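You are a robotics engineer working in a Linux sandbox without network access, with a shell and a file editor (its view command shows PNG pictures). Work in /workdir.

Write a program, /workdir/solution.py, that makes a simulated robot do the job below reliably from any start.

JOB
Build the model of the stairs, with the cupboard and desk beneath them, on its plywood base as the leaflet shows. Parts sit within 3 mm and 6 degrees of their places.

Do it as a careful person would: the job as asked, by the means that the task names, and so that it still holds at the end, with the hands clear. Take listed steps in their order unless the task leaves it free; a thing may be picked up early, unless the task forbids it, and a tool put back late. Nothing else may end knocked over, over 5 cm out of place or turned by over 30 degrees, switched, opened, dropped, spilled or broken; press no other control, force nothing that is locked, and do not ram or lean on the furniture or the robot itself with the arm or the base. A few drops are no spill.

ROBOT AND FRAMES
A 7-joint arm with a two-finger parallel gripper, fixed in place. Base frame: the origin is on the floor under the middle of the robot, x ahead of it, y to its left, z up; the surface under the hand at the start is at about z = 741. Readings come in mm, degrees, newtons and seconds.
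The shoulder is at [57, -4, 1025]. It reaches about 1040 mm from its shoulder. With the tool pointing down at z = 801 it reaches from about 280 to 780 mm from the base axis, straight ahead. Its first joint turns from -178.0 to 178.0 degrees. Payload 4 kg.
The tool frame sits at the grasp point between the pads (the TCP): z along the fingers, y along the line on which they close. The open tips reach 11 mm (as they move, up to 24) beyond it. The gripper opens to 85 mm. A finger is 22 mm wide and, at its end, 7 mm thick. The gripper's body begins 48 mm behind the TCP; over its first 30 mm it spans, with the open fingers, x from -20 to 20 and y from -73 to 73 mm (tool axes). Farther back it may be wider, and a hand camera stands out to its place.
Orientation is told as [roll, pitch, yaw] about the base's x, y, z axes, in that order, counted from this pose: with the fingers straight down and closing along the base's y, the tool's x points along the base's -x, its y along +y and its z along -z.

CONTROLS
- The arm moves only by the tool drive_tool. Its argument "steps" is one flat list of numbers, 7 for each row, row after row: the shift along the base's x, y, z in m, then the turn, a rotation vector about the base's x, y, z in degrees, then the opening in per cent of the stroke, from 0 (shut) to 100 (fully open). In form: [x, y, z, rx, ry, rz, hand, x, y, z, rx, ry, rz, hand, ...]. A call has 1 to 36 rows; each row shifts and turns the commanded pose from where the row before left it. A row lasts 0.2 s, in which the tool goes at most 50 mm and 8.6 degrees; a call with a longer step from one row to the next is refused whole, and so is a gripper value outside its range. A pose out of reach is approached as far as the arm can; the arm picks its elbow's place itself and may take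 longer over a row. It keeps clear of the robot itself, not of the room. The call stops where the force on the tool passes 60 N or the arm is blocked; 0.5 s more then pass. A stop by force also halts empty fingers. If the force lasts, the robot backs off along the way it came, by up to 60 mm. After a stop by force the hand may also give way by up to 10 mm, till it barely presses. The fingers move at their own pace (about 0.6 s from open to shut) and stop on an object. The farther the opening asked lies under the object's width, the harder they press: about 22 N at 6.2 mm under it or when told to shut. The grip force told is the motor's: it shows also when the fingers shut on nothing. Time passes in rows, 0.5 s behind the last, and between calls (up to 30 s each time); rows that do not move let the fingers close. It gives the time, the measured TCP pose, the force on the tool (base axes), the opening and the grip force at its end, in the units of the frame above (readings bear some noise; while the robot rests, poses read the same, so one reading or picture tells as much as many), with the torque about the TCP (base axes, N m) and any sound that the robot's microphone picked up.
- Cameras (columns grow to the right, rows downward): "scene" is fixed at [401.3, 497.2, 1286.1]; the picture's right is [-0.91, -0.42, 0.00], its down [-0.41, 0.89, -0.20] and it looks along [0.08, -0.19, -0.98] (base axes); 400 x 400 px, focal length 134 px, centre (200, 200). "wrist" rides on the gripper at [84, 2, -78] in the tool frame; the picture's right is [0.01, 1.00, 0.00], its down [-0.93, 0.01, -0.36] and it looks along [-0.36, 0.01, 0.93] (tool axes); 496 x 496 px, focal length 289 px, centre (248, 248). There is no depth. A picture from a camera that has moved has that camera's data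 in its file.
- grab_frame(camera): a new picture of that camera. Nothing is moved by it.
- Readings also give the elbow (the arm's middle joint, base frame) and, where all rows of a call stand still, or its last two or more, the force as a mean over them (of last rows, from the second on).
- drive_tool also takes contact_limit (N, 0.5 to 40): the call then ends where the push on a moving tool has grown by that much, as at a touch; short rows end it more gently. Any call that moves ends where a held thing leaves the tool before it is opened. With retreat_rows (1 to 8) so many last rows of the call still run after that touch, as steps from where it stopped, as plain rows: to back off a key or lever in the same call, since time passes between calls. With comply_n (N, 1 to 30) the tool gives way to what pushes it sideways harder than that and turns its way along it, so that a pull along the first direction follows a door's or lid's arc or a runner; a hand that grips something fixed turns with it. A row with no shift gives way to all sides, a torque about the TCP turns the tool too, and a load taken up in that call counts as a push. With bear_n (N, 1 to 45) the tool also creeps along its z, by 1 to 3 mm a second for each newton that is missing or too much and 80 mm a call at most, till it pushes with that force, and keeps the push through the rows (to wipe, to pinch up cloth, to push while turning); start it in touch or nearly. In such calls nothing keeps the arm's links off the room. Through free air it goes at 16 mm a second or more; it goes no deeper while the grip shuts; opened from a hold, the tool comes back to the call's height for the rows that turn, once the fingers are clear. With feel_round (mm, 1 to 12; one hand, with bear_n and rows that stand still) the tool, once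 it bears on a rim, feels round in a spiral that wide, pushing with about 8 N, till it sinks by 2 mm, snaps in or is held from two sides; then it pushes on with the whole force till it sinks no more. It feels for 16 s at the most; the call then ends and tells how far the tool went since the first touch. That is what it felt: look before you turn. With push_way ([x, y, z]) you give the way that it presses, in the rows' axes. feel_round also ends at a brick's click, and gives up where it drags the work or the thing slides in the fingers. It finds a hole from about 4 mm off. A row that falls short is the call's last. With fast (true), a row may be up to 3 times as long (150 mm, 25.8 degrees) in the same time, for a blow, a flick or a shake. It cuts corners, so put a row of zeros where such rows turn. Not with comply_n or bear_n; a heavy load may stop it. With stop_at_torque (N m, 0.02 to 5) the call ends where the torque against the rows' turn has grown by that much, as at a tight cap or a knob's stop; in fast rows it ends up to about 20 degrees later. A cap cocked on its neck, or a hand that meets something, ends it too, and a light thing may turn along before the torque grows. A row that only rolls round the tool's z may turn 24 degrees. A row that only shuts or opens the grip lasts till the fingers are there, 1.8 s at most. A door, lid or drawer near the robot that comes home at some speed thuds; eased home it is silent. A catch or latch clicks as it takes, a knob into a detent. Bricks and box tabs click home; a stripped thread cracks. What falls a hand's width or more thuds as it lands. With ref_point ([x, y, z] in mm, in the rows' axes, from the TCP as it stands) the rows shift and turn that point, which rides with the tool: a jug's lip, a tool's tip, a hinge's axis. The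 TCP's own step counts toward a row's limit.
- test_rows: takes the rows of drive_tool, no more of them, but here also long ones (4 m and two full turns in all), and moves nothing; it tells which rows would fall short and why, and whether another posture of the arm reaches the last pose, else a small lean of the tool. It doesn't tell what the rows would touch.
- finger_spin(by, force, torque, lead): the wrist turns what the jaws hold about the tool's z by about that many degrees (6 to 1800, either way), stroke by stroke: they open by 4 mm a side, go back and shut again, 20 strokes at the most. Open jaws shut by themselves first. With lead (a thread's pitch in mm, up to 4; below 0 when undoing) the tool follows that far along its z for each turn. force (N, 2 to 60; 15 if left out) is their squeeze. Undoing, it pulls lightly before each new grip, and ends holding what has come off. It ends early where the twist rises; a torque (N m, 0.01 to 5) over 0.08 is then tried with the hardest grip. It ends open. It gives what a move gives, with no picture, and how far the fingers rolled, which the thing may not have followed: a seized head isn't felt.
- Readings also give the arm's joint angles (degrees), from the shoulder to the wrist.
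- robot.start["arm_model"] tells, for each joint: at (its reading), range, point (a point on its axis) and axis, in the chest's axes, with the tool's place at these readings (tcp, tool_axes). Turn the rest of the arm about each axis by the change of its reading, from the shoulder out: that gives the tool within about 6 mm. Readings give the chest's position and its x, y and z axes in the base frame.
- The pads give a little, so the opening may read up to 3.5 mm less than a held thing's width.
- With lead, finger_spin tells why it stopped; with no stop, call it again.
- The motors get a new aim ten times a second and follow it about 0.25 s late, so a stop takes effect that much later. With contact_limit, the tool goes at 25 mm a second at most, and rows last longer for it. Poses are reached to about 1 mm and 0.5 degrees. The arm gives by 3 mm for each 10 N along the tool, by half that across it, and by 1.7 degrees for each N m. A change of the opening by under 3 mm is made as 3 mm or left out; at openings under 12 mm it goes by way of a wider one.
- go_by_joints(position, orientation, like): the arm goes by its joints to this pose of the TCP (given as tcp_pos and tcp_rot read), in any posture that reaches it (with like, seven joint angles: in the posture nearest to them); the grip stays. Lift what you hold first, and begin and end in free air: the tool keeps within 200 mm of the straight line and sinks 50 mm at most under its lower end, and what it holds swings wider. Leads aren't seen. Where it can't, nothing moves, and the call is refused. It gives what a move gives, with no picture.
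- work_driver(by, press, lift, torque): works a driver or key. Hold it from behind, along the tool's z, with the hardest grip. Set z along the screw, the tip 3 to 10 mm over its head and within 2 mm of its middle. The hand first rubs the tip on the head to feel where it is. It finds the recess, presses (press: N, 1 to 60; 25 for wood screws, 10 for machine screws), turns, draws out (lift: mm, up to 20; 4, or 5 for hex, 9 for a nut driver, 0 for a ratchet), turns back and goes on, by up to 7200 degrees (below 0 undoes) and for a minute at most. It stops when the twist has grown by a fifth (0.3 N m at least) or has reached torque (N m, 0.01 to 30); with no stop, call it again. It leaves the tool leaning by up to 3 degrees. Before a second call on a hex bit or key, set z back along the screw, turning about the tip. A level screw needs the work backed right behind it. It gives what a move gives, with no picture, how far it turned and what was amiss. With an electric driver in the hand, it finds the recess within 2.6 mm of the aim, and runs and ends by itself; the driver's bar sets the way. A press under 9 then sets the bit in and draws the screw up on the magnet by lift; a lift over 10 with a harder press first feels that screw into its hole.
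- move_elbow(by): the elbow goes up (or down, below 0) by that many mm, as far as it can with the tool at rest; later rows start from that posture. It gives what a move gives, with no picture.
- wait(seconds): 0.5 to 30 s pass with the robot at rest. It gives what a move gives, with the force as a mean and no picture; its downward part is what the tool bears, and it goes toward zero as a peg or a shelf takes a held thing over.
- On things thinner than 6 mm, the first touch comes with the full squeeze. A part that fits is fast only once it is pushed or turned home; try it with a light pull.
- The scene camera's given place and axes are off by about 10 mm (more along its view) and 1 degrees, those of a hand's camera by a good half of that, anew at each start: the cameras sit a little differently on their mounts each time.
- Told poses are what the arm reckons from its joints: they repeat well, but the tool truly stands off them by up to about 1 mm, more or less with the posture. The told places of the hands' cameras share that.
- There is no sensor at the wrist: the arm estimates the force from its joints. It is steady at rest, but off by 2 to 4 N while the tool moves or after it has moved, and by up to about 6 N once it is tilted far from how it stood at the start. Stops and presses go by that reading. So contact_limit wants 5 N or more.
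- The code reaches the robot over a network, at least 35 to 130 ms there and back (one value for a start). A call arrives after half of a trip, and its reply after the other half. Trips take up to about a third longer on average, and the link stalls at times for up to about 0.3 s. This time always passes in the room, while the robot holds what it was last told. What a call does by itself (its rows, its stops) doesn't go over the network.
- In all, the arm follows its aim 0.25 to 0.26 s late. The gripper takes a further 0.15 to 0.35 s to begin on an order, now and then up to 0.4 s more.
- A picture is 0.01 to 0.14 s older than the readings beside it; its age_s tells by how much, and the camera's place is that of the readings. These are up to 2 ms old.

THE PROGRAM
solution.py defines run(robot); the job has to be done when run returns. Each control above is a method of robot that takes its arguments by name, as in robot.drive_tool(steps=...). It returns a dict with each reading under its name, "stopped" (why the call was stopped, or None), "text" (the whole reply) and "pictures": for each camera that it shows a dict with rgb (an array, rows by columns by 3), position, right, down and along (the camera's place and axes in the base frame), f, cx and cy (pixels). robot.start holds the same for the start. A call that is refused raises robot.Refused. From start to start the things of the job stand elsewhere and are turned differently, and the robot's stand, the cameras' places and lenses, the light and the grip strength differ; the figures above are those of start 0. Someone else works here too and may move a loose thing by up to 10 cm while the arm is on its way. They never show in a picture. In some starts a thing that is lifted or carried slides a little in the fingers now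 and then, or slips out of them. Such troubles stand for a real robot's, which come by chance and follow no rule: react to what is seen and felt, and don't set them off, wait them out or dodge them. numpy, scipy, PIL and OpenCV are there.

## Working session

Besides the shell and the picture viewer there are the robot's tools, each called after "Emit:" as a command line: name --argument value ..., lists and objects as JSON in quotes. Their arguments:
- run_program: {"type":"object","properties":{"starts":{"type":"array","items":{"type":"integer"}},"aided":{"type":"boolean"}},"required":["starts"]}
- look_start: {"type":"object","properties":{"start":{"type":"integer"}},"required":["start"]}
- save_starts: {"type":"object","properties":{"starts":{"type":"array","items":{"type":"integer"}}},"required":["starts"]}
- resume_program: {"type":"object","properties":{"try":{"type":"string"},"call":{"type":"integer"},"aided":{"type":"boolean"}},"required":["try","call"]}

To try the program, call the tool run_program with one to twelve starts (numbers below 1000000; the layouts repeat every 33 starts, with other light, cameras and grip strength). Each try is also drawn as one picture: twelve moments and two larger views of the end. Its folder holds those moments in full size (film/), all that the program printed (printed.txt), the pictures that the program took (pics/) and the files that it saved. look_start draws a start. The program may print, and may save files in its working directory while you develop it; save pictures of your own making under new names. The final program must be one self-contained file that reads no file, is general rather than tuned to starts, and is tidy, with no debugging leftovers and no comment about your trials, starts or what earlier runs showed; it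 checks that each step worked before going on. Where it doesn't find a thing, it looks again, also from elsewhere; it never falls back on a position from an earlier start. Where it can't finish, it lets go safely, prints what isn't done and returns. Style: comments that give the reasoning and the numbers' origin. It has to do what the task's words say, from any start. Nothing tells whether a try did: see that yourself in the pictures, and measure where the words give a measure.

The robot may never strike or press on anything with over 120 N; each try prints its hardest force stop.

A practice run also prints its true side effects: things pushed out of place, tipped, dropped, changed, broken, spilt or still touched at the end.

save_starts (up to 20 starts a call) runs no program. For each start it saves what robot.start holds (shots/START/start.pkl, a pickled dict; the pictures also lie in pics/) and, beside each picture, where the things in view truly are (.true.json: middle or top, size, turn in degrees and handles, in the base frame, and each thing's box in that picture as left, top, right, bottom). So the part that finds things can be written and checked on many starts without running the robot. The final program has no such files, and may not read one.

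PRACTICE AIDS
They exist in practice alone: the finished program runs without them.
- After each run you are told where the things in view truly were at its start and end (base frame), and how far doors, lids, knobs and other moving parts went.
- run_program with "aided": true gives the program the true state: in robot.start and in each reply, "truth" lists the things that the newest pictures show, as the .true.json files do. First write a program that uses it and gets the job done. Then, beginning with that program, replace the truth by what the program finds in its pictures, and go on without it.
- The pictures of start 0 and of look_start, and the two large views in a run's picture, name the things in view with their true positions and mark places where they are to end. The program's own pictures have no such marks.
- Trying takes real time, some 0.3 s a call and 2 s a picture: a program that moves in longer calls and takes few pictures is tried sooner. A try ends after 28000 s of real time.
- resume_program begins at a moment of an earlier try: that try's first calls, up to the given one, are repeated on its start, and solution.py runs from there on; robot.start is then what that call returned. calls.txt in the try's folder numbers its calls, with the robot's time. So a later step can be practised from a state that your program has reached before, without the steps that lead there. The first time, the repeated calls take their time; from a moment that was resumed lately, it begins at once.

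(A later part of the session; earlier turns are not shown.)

```bash
cd /workdir; cat src/70_finder.py
```

```text
# ----------------------------------------------------------------------------
# Getting to know the bench: the base, the camera's mount, the leaflet, the parts.
# ----------------------------------------------------------------------------

BENCH_Z = 741.0        # as told, give or take a centimetre

# Till they have been found, parts as high as a string may stand anywhere round the base, and the leaflet behind it.
UNSEEN = [Shape("white", [solid], spacing=100.0) for solid in (
    fitting(-360, 90, 380, 680, 170), fitting(350, 90, 360, 680, 115), fitting(0, -170, 340, 160, 115),
    Solid([(x, y, z - BASE_THICK) for x in (-380, 380) for y, z in ((70, 0), (220, 270), (430, 270), (430, 0))]))]


class Finder(Mover):

    def heading(self, angle):
        """A bearing in the model frame as a bearing in the robot's."""
        return bearing(self.base[:2, 0]) + angle

    def unfold(self):
        """Start from the elbow-up posture, high over the bench, with the camera on the hand's far side."""
        arm = self.arm
        azimuth = bearing(arm.tool[:3, 3] - SHOULDER)
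        high = apply(turn(azimuth * EZ), (400, 0, 70)) + SHOULDER
        arm.glide([shift(z=high[2] - arm.aim[2, 3]) @ arm.aim])
        T = pose(high) @ hand_axes(azimuth)
        arm.note(arm.robot.go_by_joints(position=high.tolist(), orientation=[0.0, 0.0, float(wrap(azimuth + 180))],
                                        like=[float(j) for j in posture(T)[0]]))
        arm.aim = arm.tool

    def find_base(self):
        """With the hand's camera, from high above. The fixed camera tells where to look first."""
        guesses = [base_in(View(self.arm.picture("scene")))[1]]
        guesses += [turn(azimuth * EZ) @ shift(580, 0, BENCH_Z) @ turn(-90 * EZ) for azimuth in range(80, -60, -25)]
        self.unfold()
        for self.base in guesses:
            spot = self.base[:3, 3]
            score, self.base = base_in(self.look_at(spot, 420, bearing(spot - SHOULDER), 5))
            note("base", score, ps(self.base))
            if score > 0.55:
                return
        raise Trouble("the plywood base cannot be found")

    def refit_base(self, views, freedom, mount_freedom, reaches=(6, 4, 2.5, 1.5, 1.5)):
        found = fit(BASE, self.base, views, freedom, pose(self.base[:3, 3]), self.things()[1:], reaches, mount_freedom)
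        self.base, self.arm.mount[:] = found.pose, self.arm.mount @ found.mount
        return found

    def calibrate(self):
        """The camera sits some 5 mm off its told place. Views of the base from all sides show by how much."""
        arm = self.arm
        views = [self.look_at(self.base[:3, 3], 310, self.heading(90))]
        self.refit_base(views, [8, 8, 8, 1e-4, 1e-4, 2], 1e-4, (10, 6, 4, 2.5, 1.5))
        for x, distance, angle, slant in ((0, 310, 220, 21), (-30, 290, 170, 5), (0, 300, -40, 21), (40, 240, 10, 40),
                                          (-50, 215, 0, 21), (60, 215, 90, 21), (55, 215, 180, 21)):
            views.append(self.look_at(apply(self.base, x * EX), distance, self.heading(angle), slant))
            self.refit_base(views, [5, 5, 5, 1e-4, 1e-4, 1], [5, 5, 5, 0.7, 0.7, 0.7], (14, 10, 6, 4, 2.5, 1.5))

        # Pictures tell the camera's height over the base, but only a touch tells the fingers'.
        arm.try_strength()
        arm.set_grip(13)
        above = self.base @ shift(45, -10, tip_reach(arm.grip) + 14) @ hand_axes(180)
        self.travel(above)
        if arm.drive(straight(above, shift(z=-24) @ above, 1.5), contact_limit=6):
            raise Trouble("the base is not where it seems to be")
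        error = shift(z=apply(inv(self.base) @ arm.tool, tip_reach(arm.opening) * EZ)[2])
        arm.glide([above])
        told = above @ arm.camera
        self.base, arm.mount[:] = error @ self.base, inv(told) @ error @ told @ arm.mount
        found = self.refit_base(views, [2, 2, 1e-4, 1e-4, 1e-4, 0.5], [2, 2, 2, 0.3, 0.3, 0.3])
        note("calibrated", arm.strength, found.support, error[2, 3], ps(self.base), ps(arm.mount))

    def overview(self):
        """Pictures of the whole mat from above, and closer ones from the side of the slender posts in their rack."""
        spots = [(x, -130) for x in (0, -220, -420)] + [(x, 110) for x in (-420, -220, 0, 200, 380)]
        spots = apply(self.top, [(x, y, 0) for x, y in spots + [(380, -130), (200, -130)]])
        posts = apply(self.base, POST_RACK.centre + [(-60, 0, 50), (60, 0, 50)])
        return ([self.look_at(spot, 340, bearing(spot - SHOULDER), 8) for spot in spots]
                + [self.look_at(spot, 210, self.heading(90), 35) for spot in posts])

    def find_leaflet(self, views):
        """The hand has to keep off the leaflet. Its lower corners are bright inside and dark outside."""
        rim = [(x, 0, 0, 1) for x in range(-195, 196, 39)] + [(210 * s, h, -s, 0) for s in (-1, 1) for h in (15, 35, 55)]
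        x, h, dx, dh = np.transpose(rim)
        sheet = shift(z=5.4) @ turn(60 * EX)
        inside, outside = (apply(sheet, np.c_[x + step * dx, h + step * dh, 0 * x]) for step in (6, -6))
        places = np.array(list(itertools.product(range(-200, 200, 5), range(70, 300, 4), [0])))
        scored = []
        for yaw in np.arange(-30, 30.1, 1.5):
            points = apply(self.top, apply(turn(yaw * EZ), np.array([inside, outside]))[:, None] + places[:, None])
            score = np.zeros(len(places))
            for view in views:
                uv = view.project(points)
                (a, a_free), (b, b_free) = ([sample(image, p) for image in (view.rgb[..., 1], view.free)] for p in uv)
                score += (np.log((a + 9.0) / (b + 9.0)).clip(-0.7, 0.7) * (a_free & b_free)).sum(1)
            scored.append((score.max(), self.top @ shift(*places[score.argmax()]) @ turn(yaw * EZ)))
        start = max(scored, key=lambda s: s[0])[1]
        found = fit(LEAFLET, start, views, [5, 5, 0.5, 0.3, 0.3, 2], pose(start[:3, 3]))
        note("leaflet", found.support, ps(inv(self.top) @ found.pose))
        self.leaflet = found.pose

    def blot_known(self, views):
        """The leaflet's drawings look like parts, and the handrail's rounded corners like a tread's edge."""
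        for view in views:
            view.unblot()
            view.blot_edges(self.blockers())
            for shape, T in self.things():
                if shape in (LEAFLET, RAIL):
                    view.blot_out(shape, T)

    def may_rest(self, shape, T, margin):
        """Whether a shape would touch something that can bear it, give or take the margin, and have the room."""
        bearers = Room([thing for thing in self.blockers() if thing[0] is not LEAFLET], self.top)
        points = apply(T, shape.cloud)
        height, off_bench = bearers.height(points), apply(inv(self.top) @ T, shape.centre)[1] < MAT_Y[0] - 10
        if off_bench or height < -margin or min(height, bearers.gap(points)) > margin or overlaps(shape, T, self.things()):
            return False
        # What cuts through a board is not freed by a small shift. An upright part may stand in a slot or a hole.
        boards = Room([thing for thing in bearers.obstacles if thing[0].flat_sided], self.top)
        return T[2, 2] > 0.9 or any(boards.gap(points + 0.7 * margin * unit(np.array(way))) > -0.7
                                    for way in itertools.product((0, 1, -1), repeat=3))

    def matches(self, survey, shape, rests, keep):
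        """(score, pose) for the places where a shape may lie as in one of the rests, the best first."""
        blockers, scored = self.blockers(), []
        for rest in rests:
            upright_post = not shape.flat_sided and rest[2, 2] > 0.9
            for T in survey.candidates(shape, rest, 0 if upright_post else 360, keep):
                if self.may_rest(shape, T, 12):
                    near = best_views(survey.views, shape, T, blockers)
                    scored += [rate(shape, T, near, blockers, tilted) for tilted in (False, True)]
        return sorted(scored, key=lambda s: -s[0])

    def find_parts(self, views):
        """Give poses to as many parts as the views show."""
        # Parts with more features go first, so that a plainer shape is not laid on them.
        survey = Survey(views, self.top, MAT_X, MAT_Y)
        for kind in (OPEN_STRINGS, WALL_STRINGS, CUPBOARDS, WELLS, RAILS, NEWELS, BALUSTERS, TREADS, LIDS, LEGS):
            self.blot_known(views)
            wanted = [p for p in self.parts if p.kind is kind]
            for score, T in self.matches(survey, kind.shape, kind.rests, len(wanted) + 6):
                if self.may_rest(kind.shape, T, 6):
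                    note("found" if wanted else "   next", kind.name, score, ps(inv(self.top) @ T))
                    if not wanted or score < min(0.45, 0.6 * kind.clear):
                        break
                    wanted.pop(0).pose = kind.nearest_twin(T, self.top @ kind.rests[0])

    def hunt(self, part, views, xs, ys):
        """The score and the pose of the best match for a part that may lie on any face, anywhere, or be propped up."""
        kind, shape, place = part.kind, part.shape, self.base @ part.place
        survey, blockers, best = Survey(views, self.top, xs, ys), self.blockers(), (0.0, None)
        self.blot_known(views)

        def lying(heights):
            return [shift(z=height) @ face for face in kind.faces for height in heights]

        def rounds():
            """By its edges, or at its place; level on the mat, a rack or the base; level on the model."""
            starts = Sketch(views, self.top, blockers).candidates(shape, 16)
            scored = [rate(shape, T, best_views(views, shape, T, blockers), blockers, True) for T in starts]
            yield distinct(shape, [s for s in scored if self.may_rest(shape, s[1], 8)], 3) + [place]
            yield distinct(shape, self.matches(survey, shape, kind.rests + lying((0, 9, 18)), 3), 4)
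            model = Survey(views, self.top, *np.transpose([BASE.low - 60, BASE.high + 60])[:2])
            yield distinct(shape, self.matches(model, shape, lying(range(30, 180, 13)), 2), 3)
        for starts in rounds():
            for start in starts:
                score, T = polish(shape, start, best_views(views, shape, start, blockers), blockers)
                if score > best[0] and (norm((T - place)[:3, 3]) < 9 or self.may_rest(shape, T, 4)):
                    best = score, T
            note(" stage", best[0])
            if best[0] > 0.82 * kind.clear:
                break
        note(" hunt", [view.id for view in views], best[0], best[1] is not None and ps(inv(self.top) @ best[1]))
        if best[1] is not None:
            for view in views: mark(view, shape, best[1])
        return best

    def rise(self):
        """Take the empty hand up over the height of any loose part: straight up, unless something overhangs it."""
        arm, room, cloud = self.arm, self.room([self.handled]), self.load()
        lift = max(self.top[2, 3] + 210 - arm.aim[2, 3], 0)
        ways = [swing(arm.aim, pose(lift * way) @ arm.aim, 25) for way in (EZ, -arm.aim[:3, 2], *circle(0, 0, 1, 0.6, 8))]
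        arm.glide(max(ways, key=lambda way: min(2, *(room.hand_gap(T, cloud) for T in way))))

    def look_round(self, spot, distance):
        return [self.look_at(spot, distance, bearing(spot - SHOULDER) + side, 25) for side in (-80, 0, 80)]

    def look_model_over(self):
        """Pictures of the model from its open sides."""
        return [self.look_at(apply(self.base, (x, -20, z)), 270, self.heading(angle), slant) for x, z, angle, slant in
                ((-50, 70, -140, 50), (40, 50, -100, 65), (60, 50, -30, 65), (50, 170, -60, 45))]

    def refresh(self, views, xs, ys):
        """A part that falls or is pushed may shift its loose neighbours. Follow those that the views show."""
        for part in [p for p in self.parts if p.pose is not None and not p.fitted]:
            was, part.pose = part.pose, None
            self.blot_known(views)
            if sum(view.shows(apply(was, part.shape.skin), self.blockers()).mean() for view in views) > 1.5:
                score, T = rate(part.shape, was, views, self.blockers(), True)
                if score < 0.6 * part.kind.clear:
                    score, T = self.hunt(part, views, xs, ys)
                if score > 0.75 * part.kind.clear and norm(apply(T - was, part.shape.centre)) > 2:
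                    note("refreshed", part.kind.name, score, ps(inv(self.top) @ was), ps(inv(self.top) @ T))
                    was = part.kind.nearest_twin(T, was)
            part.pose = was

    def find_again(self, part):
        """Look round the place where a part was last, and failing that everywhere. A close look has to confirm it."""
        def patch(spot, half):
            return [(middle - half, middle + half) for middle in apply(inv(self.top), spot)[:2]]
        self.rise()
        last, part.pose, part.fitted, views, best = part.pose, None, False, [], (0.0, None)
        for nearby in (True, False, False)[last is None:]:
            if nearby:
                spot = apply(self.top, apply(inv(self.top) @ last, part.shape.centre) * (1, 1, 0))
                views, area = self.look_round(spot, 320), patch(spot, 220)
                self.refresh(views, *area)
            elif len(views) < 10:
                views, area = views + self.look_model_over() + self.overview(), (MAT_X, MAT_Y)
            score, T = self.hunt(part, views, *area)
            if score > 0.3:
                spot = apply(T, part.shape.centre)
                views += self.look_round(spot, 150 + part.shape.radius)
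                best = max(best, self.hunt(part, views[-3:], *patch(spot, part.shape.radius + 30)), key=lambda s: s[0])
            if best[0] > 0.75 * part.kind.clear:
                break
        if best[0] < 0.62 * part.kind.clear:
            raise Stuck(f"the {part.kind.name} cannot be found")
        part.pose = part.kind.nearest_twin(best[1], self.top if last is None else last)


def base_in(view):
    """The score and the pose of the best match for the whole base in one picture. Its open side faces the robot."""
    survey = Survey([view], shift(z=BENCH_Z), (0, 850), (-600, 800))
    starts = [T @ turn(half * EZ) for T in survey.candidates(BASE, shift(z=BASE_THICK), 360, 5) for half in (0, 180)]
    fits = [fit(BASE, T @ shift(x, 0, z), [view], [9, 9, 10, 1e-4, 1e-4, 3], reaches=(4, 3, 2, 1.5, 1.5))
            for T in starts if apply(inv(T), SHOULDER)[1] < 0 for x in (-8, 0, 8) for z in (-15, 0, 15)]
    return max(((f.support * colour_match(BASE, f.pose, [view]) * view.shows(apply(f.pose, BASE.skin)).mean(), f.pose)
                for f in fits), key=lambda scored: scored[0])


def rate(shape, T, views, blockers, tilted):
    """Fit a shape and score it by its edges and its colour. A free tilt flatters the fit, so it costs a little."""
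    tilt = 5 if tilted else 0.2
    found = fit(shape, T, views, [3, 3, 3, tilt, tilt, 4], None, blockers, (4, 3, 2, 1.5, 1.5))
    colour = colour_match(shape, found.pose, views, blockers, 0.6)
    return found.support * colour * ramp(found.count, 0, 60) - 0.03 * tilted, found.pose


def polish(shape, T, views, blockers):
    """Like rate, from a rough start: turn, tip and shift the shape for as long as that betters its score."""
    best, gain = rate(shape, T, views, blockers, True), 1.0
    while gain > 0.01:
        score, T = best
        centre = apply(T, shape.centre)
        moves = [(turn(yaw * EZ, centre), False) for yaw in (0, 180)]
        moves += [(turn(roll * T[:3, :3] @ shape.long_axis, centre), True) for roll in range(30, 360, 30) if shape.flat_sided]
        moves += [(turn(angle * axis, centre), True) for angle in (12, 28) for axis in circle(0, 0, 0, 1, 6)]
        moves += [(pose(step * axis), True) for step in (-7, 7) for axis in T[:3, :3].T]
        best = max([best] + [rate(shape, M @ T, views, blockers, tilted) for M, tilted in moves], key=lambda s: s[0])
        gain = best[0] - score
    return best


def overlaps(shape, T, things):
    """Whether a shape would reach into one of the things, or lie under it."""
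    points = apply(T, shape.skin[::2])
    inside = np.any([other.distance(apply(inv(U), points)) < -0.7 for other, U in things], 0)
    same = any(norm(apply(U, other.centre) - apply(T, shape.centre)) < 12 for other, U in things)
    return same or inside.mean() > 0.12 or in_sight(points, points[0] + 1e3 * EZ, things).mean() < 0.3


def best_views(views, shape, T, blockers):
    """The four views that show most of a shape, the best last."""
    points = apply(T, shape.skin[::4])
    return sorted(views, key=lambda view: view.shows(points, blockers).mean() / norm(view.eye - points.mean(0)))[-4:]
```

```bash
cd /workdir; cat src/80_hands.py
```

```text
# ----------------------------------------------------------------------------
# Taking parts.
# ----------------------------------------------------------------------------

Access = collections.namedtuple("Access", "cost twin opening stop", defaults=[None] * 3)
Plan = collections.namedtuple("Plan", "cost grip pick place")
Stop = collections.namedtuple("Stop", "cost release rest put")
NO_ACCESS = Access(np.inf)


def best_plan(kind, picks, places):
    """The grip that best serves both for taking a part and for putting it down, or None."""
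    best = Plan(np.inf, None, None, None)
    for k, grip in enumerate(kind.grips):
        if grip.cost + 1 < best.cost and grip.cost + picks(k).cost < best.cost:
            best = min(best, Plan(grip.cost + picks(k).cost + places(k).cost, grip, picks(k), places(k)),
                       key=lambda plan: plan.cost)
    return best if best.grip else None


class Picker(Finder):

    def access(self, room, T, kind, grip, sides=()):
        """The best way for the hand to hold a part at pose T by a grip, and to come or go with open fingers."""
        options = []
        for k, twin in enumerate(kind.twins):
            tool = T @ twin @ grip.pose
            # The tips may skim the mat: the arm gives way by a millimetre for 2 N.
            if norm(wrist_of(tool)) > LONGEST or room.height(apply(tool, finger_cloud(grip.width))) < -1.2:
                continue
            spare = min(slack(tool), slack(shift(z=kind.entry + 22) @ tool), slack(tool @ shift(z=-35)))
            if spare > 0:
                off_side = min((abs(wrap(bearing(tool[:2, 0]) - self.heading(s))) for s in sides), default=0)
                awkward = angle_between(tool[:3, 2], -EZ) / 60 + abs(posture(tool)[0][6]) / 300 + ramp(spare, 20, 0)
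                reversed_ = k > 0 and kind.shape.flat_sided
                options.append((awkward + off_side / 60 + 1.2 * reversed_ + self.tries[id(grip)] ** 2 / 4, twin, tool))
        best = NO_ACCESS
        for cost, twin, tool in sorted(options, key=lambda option: option[0]):
            way = [tool @ shift(z=-back) for back in (0, 12, 24, 40)]
            if cost < best.cost and room.gap(apply(tool, finger_cloud(grip.width))) > 0.2 and all(
                    room.arm_gap(U) > 0 for U in way[::3]):
                for play in (8, 5, 3):
                    opening = grip.width + 2 * play
                    gap = min(play, *(room.gap(apply(U, finger_cloud(opening))) for U in way))
                    if room.height(apply(tool, finger_cloud(opening))) > -1.5 and gap > 0.5:
                        best = min(best, Access(cost + 4 / (gap + 0.5), twin, opening), key=lambda a: a.cost)
        return best

    def holds(self, part, T, room=None, sides=()):
        """The access to a part at pose T, as a function of the grip's number."""
        room = room or self.room([part])
        return functools.cache(lambda k: self.access(room, T, part.kind, part.kind.grips[k], sides))

    def final_holds(self, part):
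        holds = self.holds(part, self.base @ part.place @ part.release, sides=part.kind.camera)
        return lambda k: NO_ACCESS if part.kind.grips[k].rough else holds(k)

    def grip_cost(self, part, T, onward, room=None):
        """How hard it would be to pick a part up at pose T by a grip that gets it further."""
        plan = best_plan(part.kind, self.holds(part, T, room), onward)
        return plan.cost if plan else np.inf

    def remeasure(self, part, views):
        """Refine a resting part's pose. The newest view alone has to bear it out: the part may have been moved."""
        kind, shape, blockers = part.kind, part.shape, self.blockers([part])

        def scored(start):
            T = fit(shape, start, views, [4, 4, len(views), 1, 1, 4], blockers=blockers).pose
            edges = fit(shape, T, views[-1:], [0.3] * 6, blockers=blockers, reaches=(1.5,)).support
            return edges * colour_match(shape, T, views[-1:], blockers, 0.5), T
        score, T = scored(part.pose)
        note(" remeasure", views[-1].id, score, ps(inv(self.base) @ T))
        mark(views[-1], shape, T)
        if len(views) == 1:
            starts = [T] + [pose(d * way) @ part.pose for d in (7, 14) for way in circle(0, 0, 0, 1, 8)
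                            if score < 0.8 * kind.clear]
            starts += [start @ kind.decoy for start in starts if kind.decoy is not None]
            better, U = max(map(scored, starts), key=lambda s: s[0])
            if better > max(score + 0.05, 0.65 * kind.clear):
                note(" better", better, ps(inv(self.base) @ U))
                part.pose = U
                raise Replan(f"the {kind.name} lies a little otherwise than it seemed to")
        if score < 0.55 * kind.clear:
            raise Trouble(f"the {kind.name} is not where it was")
        part.pose = T

    def pick(self, part, plan):
        arm, grip, self.handled = self.arm, plan.grip, part
        part.pose = part.pose @ plan.pick.twin
        note("pick", part.kind.name, plan.cost, grip.cost, plan.pick.cost, plan.place.cost, plan.pick.opening, plan.place.opening, ps(grip.pose))

        # The camera on its way in cannot tell depth from a shift along the pads; a look from the side can.
        tool = part.pose @ grip.pose
        side = bearing(tool[:2, 0]) - np.copysign(80, posture(tool)[0][6])
        views = [self.look_at(apply(part.pose, part.shape.centre), 130 + part.shape.radius, side, 35, part)]
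        self.remeasure(part, views)
        overlap = tip_reach(grip.width) - apply(inv(grip.pose), part.shape.cloud)[:, 2].min()
        back = shift(z=-min(overlap, 25) - 12)
        arm.set_grip(plan.pick.opening)
        self.travel(part.pose @ grip.pose @ back)
        views.append(arm.view())
        self.remeasure(part, views)

        tool = part.pose @ grip.pose
        self.tries[id(grip)] += 1
        arrived = arm.drive([tool @ back] + straight(tool @ back, tool, 5), contact_limit=8)
        note(" at", ps(inv(tool) @ arm.tool), arm.force)
        if arrived or norm((arm.tool - tool)[:3, 3]) < 2:
            arm.pinch(grip.width)
            if arm.finger_force < 12:         # it has turned to a narrower way across
                arm.pinch(arm.opening)
        note(" shut", arm.opening, ps(inv(tool) @ arm.tool), arm.force, arm.finger_force, arm.grip)
        if not max(grip.width - 4.5, arm.grip + 1.5) < arm.opening < grip.width + 2.5:
            self.withdraw(plan.pick.opening)
            raise Trouble(f"the fingers did not close on the {part.kind.name}")
        self.held, self.taken = part, (part.pose, plan.pick.opening)
        self.in_hand = self.gripped = inv(grip.pose)

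    def carry(self, T):
        """Lift the part that has just been gripped, see that it has come along, and bring it to pose T."""
        arm, gripped, lifted = self.arm, self.gripped, shift(z=24) @ self.arm.aim
        corners = self.low_route(lifted, T @ inv(gripped))
        arm.glide(straight(arm.aim, lifted, 6))
        self.measure_held()
        goal = T @ inv(self.in_hand)
        self.travel(goal, corners[:-1] + [goal] if corners and self.gripped is gripped else None)

    def measure_held(self):
        """See how the part sits in the hand. The pads fix it across their faces, but it may slide down and turn."""
        self.check_hold()
        view, shape, blockers = self.arm.view(), self.held.shape, self.blockers([self.held])
        pads = view.tool @ shift(z=tip_reach(view.opening) - 10)
        before, down = inv(pads) @ view.tool @ self.gripped, unit(-pads[2, :3] * (1, 0, 1))

        def slid(found):
            slide = inv(pads) @ found.pose @ inv(before)
            return norm(slide[:3, 3]) + norm(turn_between(np.eye(4), slide))

        def tried(slide, start):
            return fit(shape, pads @ slide @ inv(pads) @ start, [view], [0.5, 0.4, 0.6, 0.5, 0.8, 0.4], pads, blockers,
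                       (4, 2.5, 1.5, 1.5))
        drops, asides = [pose(d * down) for d in range(0, 16, 3)], [pose(d * np.cross(EY, down)) for d in range(-6, 7, 3)]
        turns, cants = [turn(a * EY) for a in range(-12, 13, 3)], [turn(a * EX) for a in range(-12, 13, 3)]
        found = tried(np.eye(4), pads @ before)
        rounds = [[A @ B for A in shifts for B in twists if not np.allclose(A, B)] for shifts, twists in
                  ((drops, turns), (asides, turns[2:-2]), ([inv(drops[1])] + drops[:2], cants))]
        if self.held.kind is RAILS:       # it is seen edge on, so a shift and a turn together can look like neither
            rounds = [drops + turns]
        for slides in rounds:
            # Edges behind the part bear out many a pose by chance, so a slide has to be seen clearly.
            found = max([found] + [tried(slide, found.pose) for slide in slides],
                        key=lambda f: f.support - 0.03 * np.sqrt(slid(f)))
        note(" held", view.id, found.support, int(found.count), ps(inv(pads) @ found.pose @ inv(before)), view.opening, against(view, self.held, found.pose))
        mark(view, self.held.shape, found.pose)
        if found.support < self.held.kind.clear * (0.55 - 0.05 * self.tries.total()):     # it may just be faint
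            raise Trouble(f"the {self.held.kind.name} has turned in the fingers")
        self.in_hand = inv(view.tool) @ found.pose
        if slid(found) > 2:
            self.gripped = self.in_hand
        return view

    def withdraw(self, opening):
        self.arm.set_grip(opening)
        self.arm.glide(straight(self.arm.aim, self.arm.aim @ shift(z=-35), 9))

    def let_go(self, opening):
        arm, part = self.arm, self.held
        part.pose, self.held = arm.tool @ self.in_hand, None
        arm.drive([pose(arm.tool[:3, 3], arm.aim[:3, :3])])      # the arm stops pushing before the fingers part
        self.withdraw(opening)

    def set_down(self, T, opening):
        """Lower the held part to a pose till it touches, and let go."""
        arm = self.arm
        self.travel(shift(z=30) @ T @ inv(self.in_hand))
        with contextlib.suppress(Trouble):
            self.measure_held()
        if self.held is not None:
            tool = T @ inv(self.in_hand)
            arm.drive(straight(shift(z=20) @ tool, shift(z=-6) @ tool, 2), contact_limit=5)
            note(" down", ps(inv(tool) @ arm.tool), arm.force, bool(arm.stopped))
            self.let_go(opening)

    def settled(self, shape, level):
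        """How a part comes to rest on mat, racks and base, from a pose on the mat that may cut through them."""
        points = apply(inv(self.base) @ level, np.vstack([shape.cloud, shape.skin, shape.edges[:, 0]]))
        ground = np.full(len(points), -BASE_THICK)
        for bar in (bar for fixed in RACKS + [BASE] for bar in fixed.opaque):
            over = bar.distance(points * (1, 1, 0) + (1 - BASE_THICK) * EZ) < -0.7
            ground[over] = np.maximum(ground[over], bar.corners[:, 2].max())
        centre = apply(inv(self.base) @ level, shape.balance)
        arms = np.c_[np.ones(len(points)), (points - centre)[:, :2]]
        tips = [(-0.5, 0.5) if shape.flat_sided else (0, 0)] * 2
        lift, dx, dy = linprog([1, 0, 0], -arms, points[:, 2] - ground, bounds=[(None, None)] + tips).x
        return self.base @ shift(z=lift) @ turn(np.degrees([dy, -dx, 0]), centre) @ inv(self.base) @ level

    def clearances(self, things):
        """A function that tells, for places (x, y) in the model frame, how far it is to the things or the bench's edge."""
        corner, cell = np.array([MAT_X[0], MAT_Y[0]]), 3
        bare = np.zeros((np.ptp(MAT_Y) // cell, np.ptp(MAT_X) // cell), np.uint8)
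        bare[8:-8, 1:-1] = 1
        for shape, T in things:
            for solid in shape.solids:
                corners = (apply(inv(self.top) @ T, solid.corners)[:, :2] - corner) / cell
                cv2.fillConvexPoly(bare, cv2.convexHull(corners.round().astype(np.int32)), 0)
        distances = cell * cv2.distanceTransform(bare, cv2.DIST_L2, 5)
        return lambda places: sample(distances, (places - corner) / cell)

    def free_spots(self, part, rest, things, count):
        """For each heading, `count` places on the mat clear of the things, for a part lying as in `rest`; the best first.

        A good one is roomy, within easy reach, off the bench's edge, and on the part's way to the model.
        """
        spots = np.array(list(itertools.product(range(-500, 501, 10), range(-170, 220, 10), [0])))
        places, clearance, found = apply(self.top, spots), self.clearances(things), []
        drawbacks = (norm(places - part.pose[:3, 3]) / 150 + norm(spots) / 300 + 2 * ramp(spots[:, 1], -90, -170)
                     + (norm((places - SHOULDER)[:, :2]) / 100 - 5.2) ** 2)
        for R in (turn(yaw * EZ) for yaw in range(0, 360, 15)):
            free = clearance((spots[:, None] + apply(R @ rest, part.shape.wire[::2, 0]))[..., :2]).min(1)
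            cost = drawbacks + 25 / np.maximum(free - 6, 1e-3) + norm(turn_between(part.pose, self.top @ R @ rest)) / 180
            for _ in range(count):
                n = cost.argmin()
                if cost[n] < 25:
                    found.append((cost[n], self.top @ pose(spots[n]) @ R))
                cost[norm(spots - spots[n]) < 90] = np.inf
        return [T for _, T in sorted(found, key=lambda option: option[0])]

    def stopovers(self, part):
        """Places to put a part down for a new grip, the best first: (pose at release, pose at rest)."""
        kind, shape = part.kind, part.shape
        if kind is RAILS:
            # On the emptied ladder the hand can lean far enough to stand the rail up. Its bar
            # rights itself from 43 degrees, so the hand need not lie down all the way.
            for roll, skew, y in itertools.product((33, 36, 39), (0, 15, -15, 30, -30, 45, -45), (-10, 20, -40, 50, -70)):
                for side, sign in itertools.product((0, 180), (-1, 1)):
                    T = self.top @ shift(301, y, 15) @ turn((side + skew) * EZ)
                    yield T @ shift(z=1.8) @ turn(sign * roll * EX) @ inv(RAIL_AXES), T @ inv(RAIL_AXES)
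        for k, (release, rest) in enumerate(kind.layings):
            for T in self.free_spots(part, rest, self.blockers([part]), 2 if k > 1 else 4):
                yield T @ release, T @ rest
        for face in kind.faces[1:] if kind in (WALL_STRINGS, OPEN_STRINGS) else ():      # these may lie across a rack
            for T in self.free_spots(part, face, self.things([part]) + [(POST_RACK, self.base)], 3):
                rest = self.settled(shape, T @ face)
                if all(norm(turn_between(rest, self.settled(shape, pose(off) @ T @ face))) < 2 for off in circle(0, 0, 0, 6, 4)):
                    yield rest, rest

    def prospects(self, part, suits=lambda T: True):
        """How a part that is held by a grip gets to its place: straight, or by way of 1, 2 or 3 stopovers that suit.

        A fallen part may need more than one, for each turns it by a quarter at most.
        """
        room, prospects = self.room([part]), [self.final_holds(part)]
        stops = [Stop(k / 50, release, rest, self.holds(part, release, room))
                 for k, (release, rest) in enumerate(self.stopovers(part))]

        def by_a_stop(onward):
            @functools.cache
            def thence(n):
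                cost = self.grip_cost(part, stops[n].rest, onward, room)
                return stops[n].cost + cost if cost < np.inf and suits(stops[n].rest) else np.inf

            @functools.cache
            def access(k):
                ways = (stop.put(k)._replace(cost=stop.put(k).cost + thence(n), stop=stop)
                        for n, stop in enumerate(stops) if stop.put(k).cost < np.inf and thence(n) < np.inf)
                return min(itertools.islice(ways, 8), key=lambda way: way.cost, default=NO_ACCESS)
            return access
        for _ in range(3):
            prospects.append(by_a_stop(prospects[-1]))
        return prospects

    def any_prospect(self, part):
        prospects = self.prospects(part)
        return lambda k: next((onward(k) for onward in prospects if onward(k).cost < np.inf), NO_ACCESS)

    def regrip(self, part, suits=lambda T: True):
        """Move a part to a pose that suits and that brings it nearer to being fitted. False if there is no way."""
        here = self.holds(part, part.pose)
        for onward in self.prospects(part, suits)[1:]:
            plan = best_plan(part.kind, here, onward)
            if plan:
                release = plan.place.stop.release @ plan.place.twin
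                note("stopover", plan.cost, ps(inv(self.base) @ release))
                self.pick(part, plan)
                self.carry(shift(z=30) @ release)
                self.set_down(release, plan.place.opening)
                part.pose = plan.place.stop.rest
                return True
        return False

    def clear_way(self, part):
        """Set aside one of the one or two loose parts that keep the hand from this one. False if that would not help."""
        def frees(others, T=None):
            """With the first of the others at pose T and the rest gone."""
            obstacles = self.room([part, *others]).obstacles + ([] if T is None else [(others[0].shape, T)])
            return self.grip_cost(part, part.pose, onward, Room(obstacles, self.top)) < np.inf
        onward, loose = self.any_prospect(part), [p for p in self.parts if not p.fitted and p.pose is not None]
        near = [p for p in loose if p is not part and norm((p.pose - part.pose)[:3, 3]) < p.shape.radius + 250]
        for count in (1, 2) if frees(near) else ():
            for others in itertools.permutations(near, count):
                if frees(others) and self.regrip(others[0], functools.partial(frees, others)):
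                    return True
        return False
```

```bash
cd /workdir; cat src/85_nudge.py src/90_builder.py
```

```text
# ----------------------------------------------------------------------------
# Nudging a part that lies where no grip fits, with the fingers nearly shut.
# ----------------------------------------------------------------------------

# motions take the part, step by step, to `after`. A pusher has to be `aside` of its middle; None if none can do it.
Slide = collections.namedtuple("Slide", "cost name way aside motions before after")
NUDGE_OPENING = 13.0


class Nudger(Picker):

    def slides(self, room, part):
        """Ways for a part to slide, roll or turn along which it meets nothing.

        A push through the middle goes straight. One at a distance y from it also turns the part, by y / r**2
        a millimetre, where r is the part's mean radius (the usual model of sliding with friction).
        """
        shape, T = part.shape, part.pose
        points, centre, spin = apply(T, shape.cloud), apply(T, shape.balance), np.degrees((0.55 * shape.radius) ** -2)
        level = turn(turn_onto(part.kind.up(T), EZ), centre) @ T
        level = shift(z=-room.height(apply(level, shape.corners))) @ level
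        others = Room([thing for thing in room.obstacles if thing[0] not in RACKS + [BASE]], self.top)
        least, sunk = min(others.gap(points) - 0.5, 5), min(room.gap(points), 0) - 0.5
        stride, axis = 10 if shape.flat_sided else 5, min(level[:3, :3].T, key=lambda axis: abs(axis[2]))
        for side, share in itertools.product(range(0, 360, 45), (0, -0.6, 0.6, None)):
            middle = pose(centre) @ turn((bearing(axis) + side) * EZ)
            if share is None and side < 90:
                aside, step = None, turn((10 if side else -10) * EZ)
            elif share is not None and side % 90 == 0:
                aside = share * apply(inv(middle), points)[:, 1].max()
                step = shift(x=stride) @ turn(-stride * aside * spin * EZ)
            elif share == 0 and shape.flat_sided:
                aside, step = None, shift(x=stride)
            else:
                continue
            step, motions, after = middle @ step @ inv(middle), [np.eye(4)], T
            for n in range(1, 6 if share else 19):
                motions, before = motions + [step @ motions[-1]], after
                after = self.settled(shape, motions[-1] @ level)
                if apply(after - before, shape.balance)[2] > 2 or others.gap(apply(after, shape.cloud)) < least:
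                    after = step @ before       # it cannot lie down there, but may still be propped up
                    if room.gap(apply(after, shape.cloud)) < sunk:
                        break
                if self.off_mat(after) > self.off_mat(before) + 1:
                    break
                if n in (2, 3, 4, 6, 9, 13, 18):
                    # Where a part is turned or ends propped up, the outcome is less sure.
                    doubt = (share != 0) + angle_between(part.kind.up(after), EZ) / 10
                    name = round(bearing(middle[:2, 0]) / 45) % 8, share
                    yield Slide(n / 5 + doubt, name, middle, aside, motions, before, after)

    def fingertips(self, way):
        """The tool's poses, with the fingertips at the origin of `way`, in which the hand may nudge; upright first."""
        outward = np.cross(unit((way[:3, 3] - SHOULDER) * (1, 1, 0)), EZ)
        tilts = [outward * a for a in (0, 10, 20, 30, 40)]
        tilts += [way[:3, :3] @ v * a for a in (15, 30, 45) for v in circle(0, 0, 0, 1, 8)]
        return [pose(way[:3, 3]) @ turn(tilt) @ hand_axes(bearing(way[:2, 0]) + quarter) @ shift(z=-tip_reach(NUDGE_OPENING))
                for tilt in tilts for quarter in (180, 0, 90, 270)]

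    def push_paths(self, room, part, slide):
        """The tool's paths that would bring a slide about by pushing on the part's side."""
        fingers, ahead = finger_cloud(NUDGE_OPENING), slide.way[:3, 0]
        if slide.aside is None or part.kind.up(part.pose) @ ahead < -0.15:       # it would ride up
            return
        local = apply(inv(slide.way) @ part.pose, part.shape.cloud)
        near = local[abs(local[:, 1] - slide.aside) < FINGER_WIDTH / 2]
        edge = near[near[:, 0] < near[:, 0].min() + 4].min(0)
        start = slide.way @ shift(edge[0], slide.aside + np.sign(slide.aside) * FINGER_WIDTH / 2, edge[2])
        foot, way_in = room.height(start[None, :3, 3]), np.vstack([fingers - back * EZ for back in (0, 15, 35)])
        for tool, height in itertools.product(self.fingertips(start), (max(foot - 3, 0), foot + 1.5)):
            tool = shift(z=height - room.height(apply(tool, fingers))) @ tool
            while slack(tool) > 0 and part.shape.distance(apply(inv(part.pose) @ tool, way_in)).min() < 2.5:
                tool = pose(-1.5 * ahead) @ tool
            yield [tool @ shift(z=-35), tool] + [pose((M @ start - start)[:3, 3] + 3.5 * ahead) @ tool for M in slide.motions]

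    def drag_paths(self, room, part, slide):
        """The tool's paths that would bring a slide about by pressing on a low, level part: the pads grip better than the mat."""
        shape, fingers, ahead = part.shape, finger_cloud(NUDGE_OPENING), slide.way[:3, 0]
        top = apply(part.pose, shape.corners)[:, 2].max()
        if slide.aside or top > self.top[2, 3] + 36 or angle_between(part.kind.up(part.pose), EZ) > 9:
            return
        rolls = not shape.flat_sided and slide.aside == 0 and abs(part.pose[:3, 2] @ ahead) < 0.5
        offsets = (-8, -3, 2, 5, 8) if rolls else (0, 6, 12)
        for tool, offset in itertools.product(self.fingertips(slide.way), offsets):
            tips = apply(tool, fingers)
            tips = tips[tips[:, 2] < tips[:, 2].min() + 0.6]
            if slack(tool) > -15 and not (rolls and np.ptp(tips @ ahead) < 20 or rolls and abs(tool[:3, 0] @ ahead) < 0.9):
                tool = pose((slide.way[:3, 3] - tips.mean(0) + offset * ahead) * (1, 1, 0) + (top - tips[:, 2].min()) * EZ) @ tool
                for _ in range(15):
                    tool = shift(z=-np.clip(shape.distance(apply(inv(part.pose) @ tool, fingers)).min(), 0, shape.flat_sided)) @ tool
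                # A post that rolls goes half as far as the fingers.
                yield [shift(z=25) @ tool] + [(M @ M if rolls else M) @ tool for M in slide.motions]

    def plan_nudge(self, part, surely):
        """The best (slide, path, whether it is a drag) or None. Unless it has to help surely, it need only ease things."""
        room, fingers, best = self.room([part]), finger_cloud(NUDGE_OPENING), (np.inf, None)
        grip_cost = functools.partial(self.grip_cost, part, onward=self.any_prospect(part), room=room)

        def outlook(slide):
            if surely:        # best if it is enough even when it falls a step short
                cost = grip_cost(slide.after)
                return cost if np.isinf(cost) else np.clip(grip_cost(slide.before), cost, cost + 3)
            strain = abs(norm((slide.after[:3, 3] - SHOULDER)[:2]) - 550) / 20
            return 2 + strain + Room.ENOUGH - room.gap(apply(shift(z=12) @ slide.after, part.shape.cloud))

        def free(path):
            return all(slack(T) > 0 for T in path) and all(room.gap(apply(T, fingers)) > 0.5 and room.arm_gap(T) > 1 for T in path)
        for slide in sorted(self.slides(room, part), key=lambda slide: slide.cost):
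            for drag, paths in enumerate((self.push_paths, self.drag_paths)):
                cost = slide.cost + drag / 2 + self.tries[slide.name, drag] ** 2 * (0.3 if surely else 4)
                path = cost + 2 < best[0] and next(filter(free, paths(room, part, slide)), None)
                if path:
                    best = min(best, (cost + outlook(slide), (slide, path, drag)), key=lambda option: option[0])
        return best[1]

    def nudge(self, part, surely=True):
        """Push or drag a part to where it can be gripped. False if there is no way to."""
        arm, plan = self.arm, self.plan_nudge(part, surely)
        if plan is None:
            return False
        (slide, (above, start, *path), drag), self.handled = plan, part
        note("slide", surely, "DRAG" if drag else "push", slide.name, len(slide.motions) - 1, ps(inv(self.top) @ part.pose), ps(inv(self.top) @ slide.after), ps(inv(self.top) @ start))
        self.tries[slide.name, drag] += 1
        arm.set_grip(NUDGE_OPENING)
        self.travel(above)
        self.remeasure(part, [arm.view()])
        arm.drive(straight(above, shift(z=-6 * drag) @ start, 2 if drag else 5), contact_limit=5 if drag else 8)
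        short = (arm.tool - start)[2, 3]
        if short < 2.5:
            press = shift(z=drag * (short - 2.5))       # some 6 N
            arm.drive([press @ T for T in [start] * drag + path], contact_limit=15)
        note(" slid", short, arm.force, ps(inv(path[-1]) @ arm.tool), arm.stopped)
        clear = pose((0, 0, 5) if drag else -4 * slide.way[:3, 0]) @ arm.aim
        arm.glide([arm.aim, clear, clear, pose((above - start)[:3, 3]) @ clear])
        part.pose = slide.after
        self.find_again(part)
        return True


# ----------------------------------------------------------------------------
# Building.
# ----------------------------------------------------------------------------

def is_small(part, off):
    """Whether an offset from a part's place lies well inside the job's 3 mm and 6 degrees."""
    if part.kind is TREADS:         # till its post is in, it can swing on its pin as far as the next riser lets it
        off = turn(-np.clip(bearing(off[:2, 0]), -8, 8) * EZ, STRING_Y * EY) @ off
    angle = norm(turn_between(np.eye(4), off)) if part.shape.flat_sided else angle_between(off[:3, 2], EZ)
    return norm(apply(off, part.shape.centre) - part.shape.centre) < 2.5 and angle < 4


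class Builder(Nudger):

    def sight(self, part, view):
        """The model frame as this view shows it, so that the arm's and the camera's errors cancel."""
        members = [(BASE, np.eye(4))] + [(p.shape, inv(self.base) @ p.pose) for p in self.parts if p.fitted]
        found = fit(Group(members), self.base, [view], [1.5, 1.5, 0.3, 0.05, 0.05, 0.4], self.base @ part.place,
                    self.blockers(), (4, 2.5, 1.5, 1.5))
        note(" sight", view.id, found.support, int(found.count), ps(inv(self.base @ part.place) @ found.pose @ part.place))
        for shape, T in members:
            mark(view, shape, found.pose @ T)
        return found.pose

    def swung(self, tread, view, model):
        """How far a tread's free hole is off the string's under it: till its post is in, it swings on its pin."""
        T, pin_, blockers = model @ inv(self.base) @ tread.pose, model @ tread.place @ shift(y=STRING_Y), self.blockers([tread])
        fits = [(fit(TREAD, turn(angle * EZ, pin_[:3, 3]) @ T, [view], [0.3, 0.3, 0.05, 0.05, 0.05, 3], pin_, blockers), angle)
                for angle in range(-9, 10, 3)]
        found, _ = max(fits, key=lambda tried: tried[0].support - abs(tried[1]) / 100)
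        tread.pose = self.base @ inv(model) @ found.pose
        off = apply(inv(model @ tread.place) @ found.pose, -STRING_Y * EY)[:2] + (0, STRING_Y)
        note(" swung", found.support, int(found.count), off)
        return off

    def seat(self, part, plan):
        """Lower the held part onto its pins or into its slots. Where it stops high, lift it, look and aim anew."""
        arm, entry, model = self.arm, part.kind.entry, self.base
        place, home = part.place @ part.release @ plan.place.twin, min(entry / 3, 3)

        def tool_at(height, aside=(0, 0)):
            return model @ shift(*aside, height) @ place @ inv(self.in_hand)

        def height():
            self.check_hold()
            return (inv(model) @ arm.tool @ self.in_hand - place)[2, 3]
        self.carry(model @ shift(z=entry + 16) @ place)
        for attempt in range(4):
            view = self.measure_held()
            model = self.sight(part, view)
            mouth = np.zeros(2) if part.shape.flat_sided else self.swung(part.mates[0], view, model)
            arm.glide([tool_at(entry + 3, mouth)])
            self.check_hold()
            note(" hover", ps(inv(model) @ arm.tool @ self.in_hand @ inv(pose((0, 0, 0), place[:3, :3])) - pose(place[:3, 3], np.zeros((3, 3)))), arm.force)
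            if attempt == 0:          # the first look is from too high up to go by
                continue
            path = []
            if mouth.any():
                # The tenon enters the tread and then brings it round over the string's hole.
                path = straight(arm.aim, tool_at(entry - 3, mouth), 1.5)
                path += straight(path[-1], tool_at(entry - 4.5), 2) + [tool_at(entry - 4.5)]
            arm.drive(path + straight(path[-1] if path else arm.aim, tool_at(-7), 1.5), contact_limit=6)
            note(" down", ps(inv(model) @ arm.tool @ self.in_hand @ inv(pose((0, 0, 0), place[:3, :3])) - pose(place[:3, 3], np.zeros((3, 3)))), arm.force, bool(arm.stopped))
            if height() > home:       # slots leave 0.3 mm a side, which is about as true as the arm lands
                arm.drive([arm.aim] * 2, bear_n=part.kind.push, feel_round=2.5, push_way=[0, 0, -1])
                arm.aim = arm.tool
                note(" felt", ps(inv(model) @ arm.tool @ self.in_hand @ inv(pose((0, 0, 0), place[:3, :3])) - pose(place[:3, 3], np.zeros((3, 3)))), arm.force, bool(arm.stopped))
            if height() < home:
                return self.let_go(plan.place.opening)
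            arm.glide([shift(z=max(entry - height(), 0) + 3) @ arm.aim])
        raise Trouble(f"the {part.kind.name} does not go in")

    def judge(self, part, T):
        """Take it that a part is at pose T. It counts as fitted if that is its place and its mates are in."""
        goal = self.base @ part.place
        T = part.kind.nearest_twin(T, goal)
        part.fitted = is_small(part, inv(goal) @ T) and all(mate.fitted for mate in part.mates)
        part.pose = goal if part.fitted and part.kind is not TREADS else T
        return part.fitted

    def inspect(self, part):
        """See that the part is in its place. If the first glance leaves a doubt, look from all round."""
        view = self.arm.view()
        model, blockers = self.sight(part, view), self.blockers([part])
        found = fit(part.shape, model @ part.place, [view], [1, 1, 1, 1, 1, 2], blockers=blockers)
        mark(view, part.shape, found.pose)
        note("INSPECT", part.kind.name, found.support, ps(inv(model @ part.place) @ found.pose), against(view, part, model @ part.place))
        if found.support < 0.8 * part.kind.clear or not self.judge(part, self.base @ inv(model) @ found.pose):
            self.rise()
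            views = self.look_round(apply(model @ part.place, part.shape.centre), 150 + part.shape.radius)
            score, T = polish(part.shape, model @ part.place, views, blockers)
            for view in views: mark(view, part.shape, T)
            note("SECOND", views[0].id, score, ps(inv(model @ part.place) @ T))
            if score < 0.65 * part.kind.clear or not self.judge(part, T):
                raise Trouble(f"the {part.kind.name} does not sit in its place")

    def review(self):
        """Look the model over, for a fall or a hard try may have upset a part that was in its place."""
        self.rise()
        views = self.look_model_over()
        for part in [p for p in self.parts if p.fitted]:
            blockers, least = self.blockers([part]), 0.65 * part.kind.clear
            found = fit(part.shape, part.pose, views, [1, 1, 1, 1, 1, 2], blockers=blockers)
            off = inv(self.base @ part.place) @ found.pose
            note("REVIEW", part.kind.name, found.support, int(found.count), ps(off), views[0].id)
            for view in views: mark(view, part.shape, found.pose)
            # Much is hidden by now, so a part has to be seen plainly to be off, or to be gone.
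            if found.count > 80 and (found.support < least or not is_small(part, off)):
                score, T = polish(part.shape, part.pose, views, blockers)
                note(" doubt", score, ps(inv(self.base @ part.place) @ T))
                if score > least:
                    self.judge(part, T)
                elif found.support < least / 2:
                    self.find_again(part)
                    self.judge(part, part.pose)

    def alike(self, part):
        """The loose parts that can stand in for a part. One that lies on the model or on another has to go first."""
        def on_top(p):
            points = apply(p.pose, p.shape.skin)
            return in_sight(points, points[0] - 1e4 * EZ, self.things([p])).mean() < 0.9
        loose = [p for p in self.parts if p.kind is part.kind and not p.fitted and p.pose is not None]
        return list(filter(on_top, loose)) or loose

    def choose(self, part):
        """Let the like part that is easiest to get at be this one. Gives its plan, or None."""
        final = self.final_holds(part)
        plans = [(best_plan(p.kind, self.holds(p, p.pose), final), p) for p in self.alike(part)]
        plan, best = min(plans, key=lambda option: option[0].cost if option[0] else np.inf)
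        part.pose, best.pose = best.pose, part.pose
        return plan

    def bring_within_reach(self, part):
        """For a part that no grip takes straight to its place."""
        moves = self.regrip, self.nudge, self.clear_way, functools.partial(self.nudge, surely=False)
        for move, T in itertools.product(moves, [p.pose for p in self.alike(part)]):
            other = next(p for p in self.parts if p.pose is T)
            part.pose, other.pose = other.pose, part.pose
            if move(part):
                return
        raise Stuck(f"the {part.kind.name} lies where the hand cannot take it")

    def strays(self, part):
        """Loose parts of other kinds that lie on the model and have to come off it first, the highest first."""
        def place(p):
            return apply(inv(self.base) @ p.pose, p.shape.centre)
        loose = [p for p in self.parts if p.kind is not part.kind and not p.fitted and p.pose is not None]
        return sorted((p for p in loose if (abs(place(p)) < BASE.high)[:2].all()), key=lambda p: -place(p)[2])

    def work_on(self, part):
        """Fit a part, or do the next thing that has to be done before it can be taken."""
        if not self.alike(part):
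            self.find_again(part)
        if any(self.regrip(stray) for stray in self.strays(part)):
            return
        plan = self.choose(part)
        if plan:
            self.pick(part, plan)
            self.seat(part, plan)
            self.inspect(part)
        else:
            self.bring_within_reach(part)

    def recover(self, part):
        """After trouble: put back what is held, find the part that was in work, and see to the model."""
        at_model = BASE.distance(apply(inv(self.base), self.arm.tool[None, :3, 3]) * (1, 1, 0))[0] < 100
        if self.held is not None:
            self.set_down(*self.taken)
        lost = part if self.handled is None or self.handled.fitted else self.handled
        self.find_again(lost)
        self.judge(lost, lost.pose)
        if at_model:
            self.review()

    def build(self):
        """Work on the first part that is not in its place, till a last look finds them all in."""
        turns, trouble = collections.Counter(), None
        for part in iter(lambda: next((p for p in self.parts if not p.fitted), None), None):
            turns[part] += 1
            if turns[part] == 1:
                self.tries.clear()
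                checkpoint(self, str(self.parts.index(part)))
            elif turns[part] > 16:
                raise Stuck(f"the {part.kind.name} could not be fitted")
            try:
                if trouble is None or isinstance(trouble, Replan):
                    self.work_on(part)
                else:
                    self.recover(part)
                trouble = None
                if all(p.fitted for p in self.parts):
                    checkpoint(self, "19")
                    self.review()
            except Trouble as error:
                note("TROUBLE", error)
                checkpoint(self, f"{self.parts.index(part)}t{turns[part]}")
                print(f"Trouble: {error}.")
                trouble = error
                turns[part] += 4 * isinstance(error, Stuck)      # a fresh look may help, but not many

    def stand_clear(self):
        """Let go of whatever is still held, where it cannot fall, and take the hand away from the work."""
        arm = self.arm
        if self.held is not None:
            with contextlib.suppress(Trouble):
                self.set_down(*self.taken)
        if self.held is not None:
            arm.drive(straight(arm.aim, shift(z=self.top[2, 3] - arm.aim[2, 3]) @ arm.aim, 4), contact_limit=6)
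            self.let_go(self.taken[1])
        self.rise()
        arm.glide([arm.aim])

    def prepare(self):
        self.find_base()
        self.unknown = UNSEEN
        self.calibrate()
        views = self.overview()
        self.find_leaflet(views)
        self.find_parts(views)
        for part in self.parts:
            if part.pose is None:
                with contextlib.suppress(Trouble):      # it may come to light as others are taken away
                    self.find_again(part)
        self.unknown = []


def run(robot):
    builder = Builder(robot, leaflet_steps())
    try:
        builder.prepare()
        builder.build()
    except (Trouble, robot.Refused) as error:
        print(f"Stopped: {error}.")
    finally:
        builder.stand_clear()
    missing = [part.kind.name for part in builder.parts if not part.fitted]
    print(f"Not done; still to be fitted: {', '.join(missing)}." if missing else "All 19 parts are seen in their places.")
```

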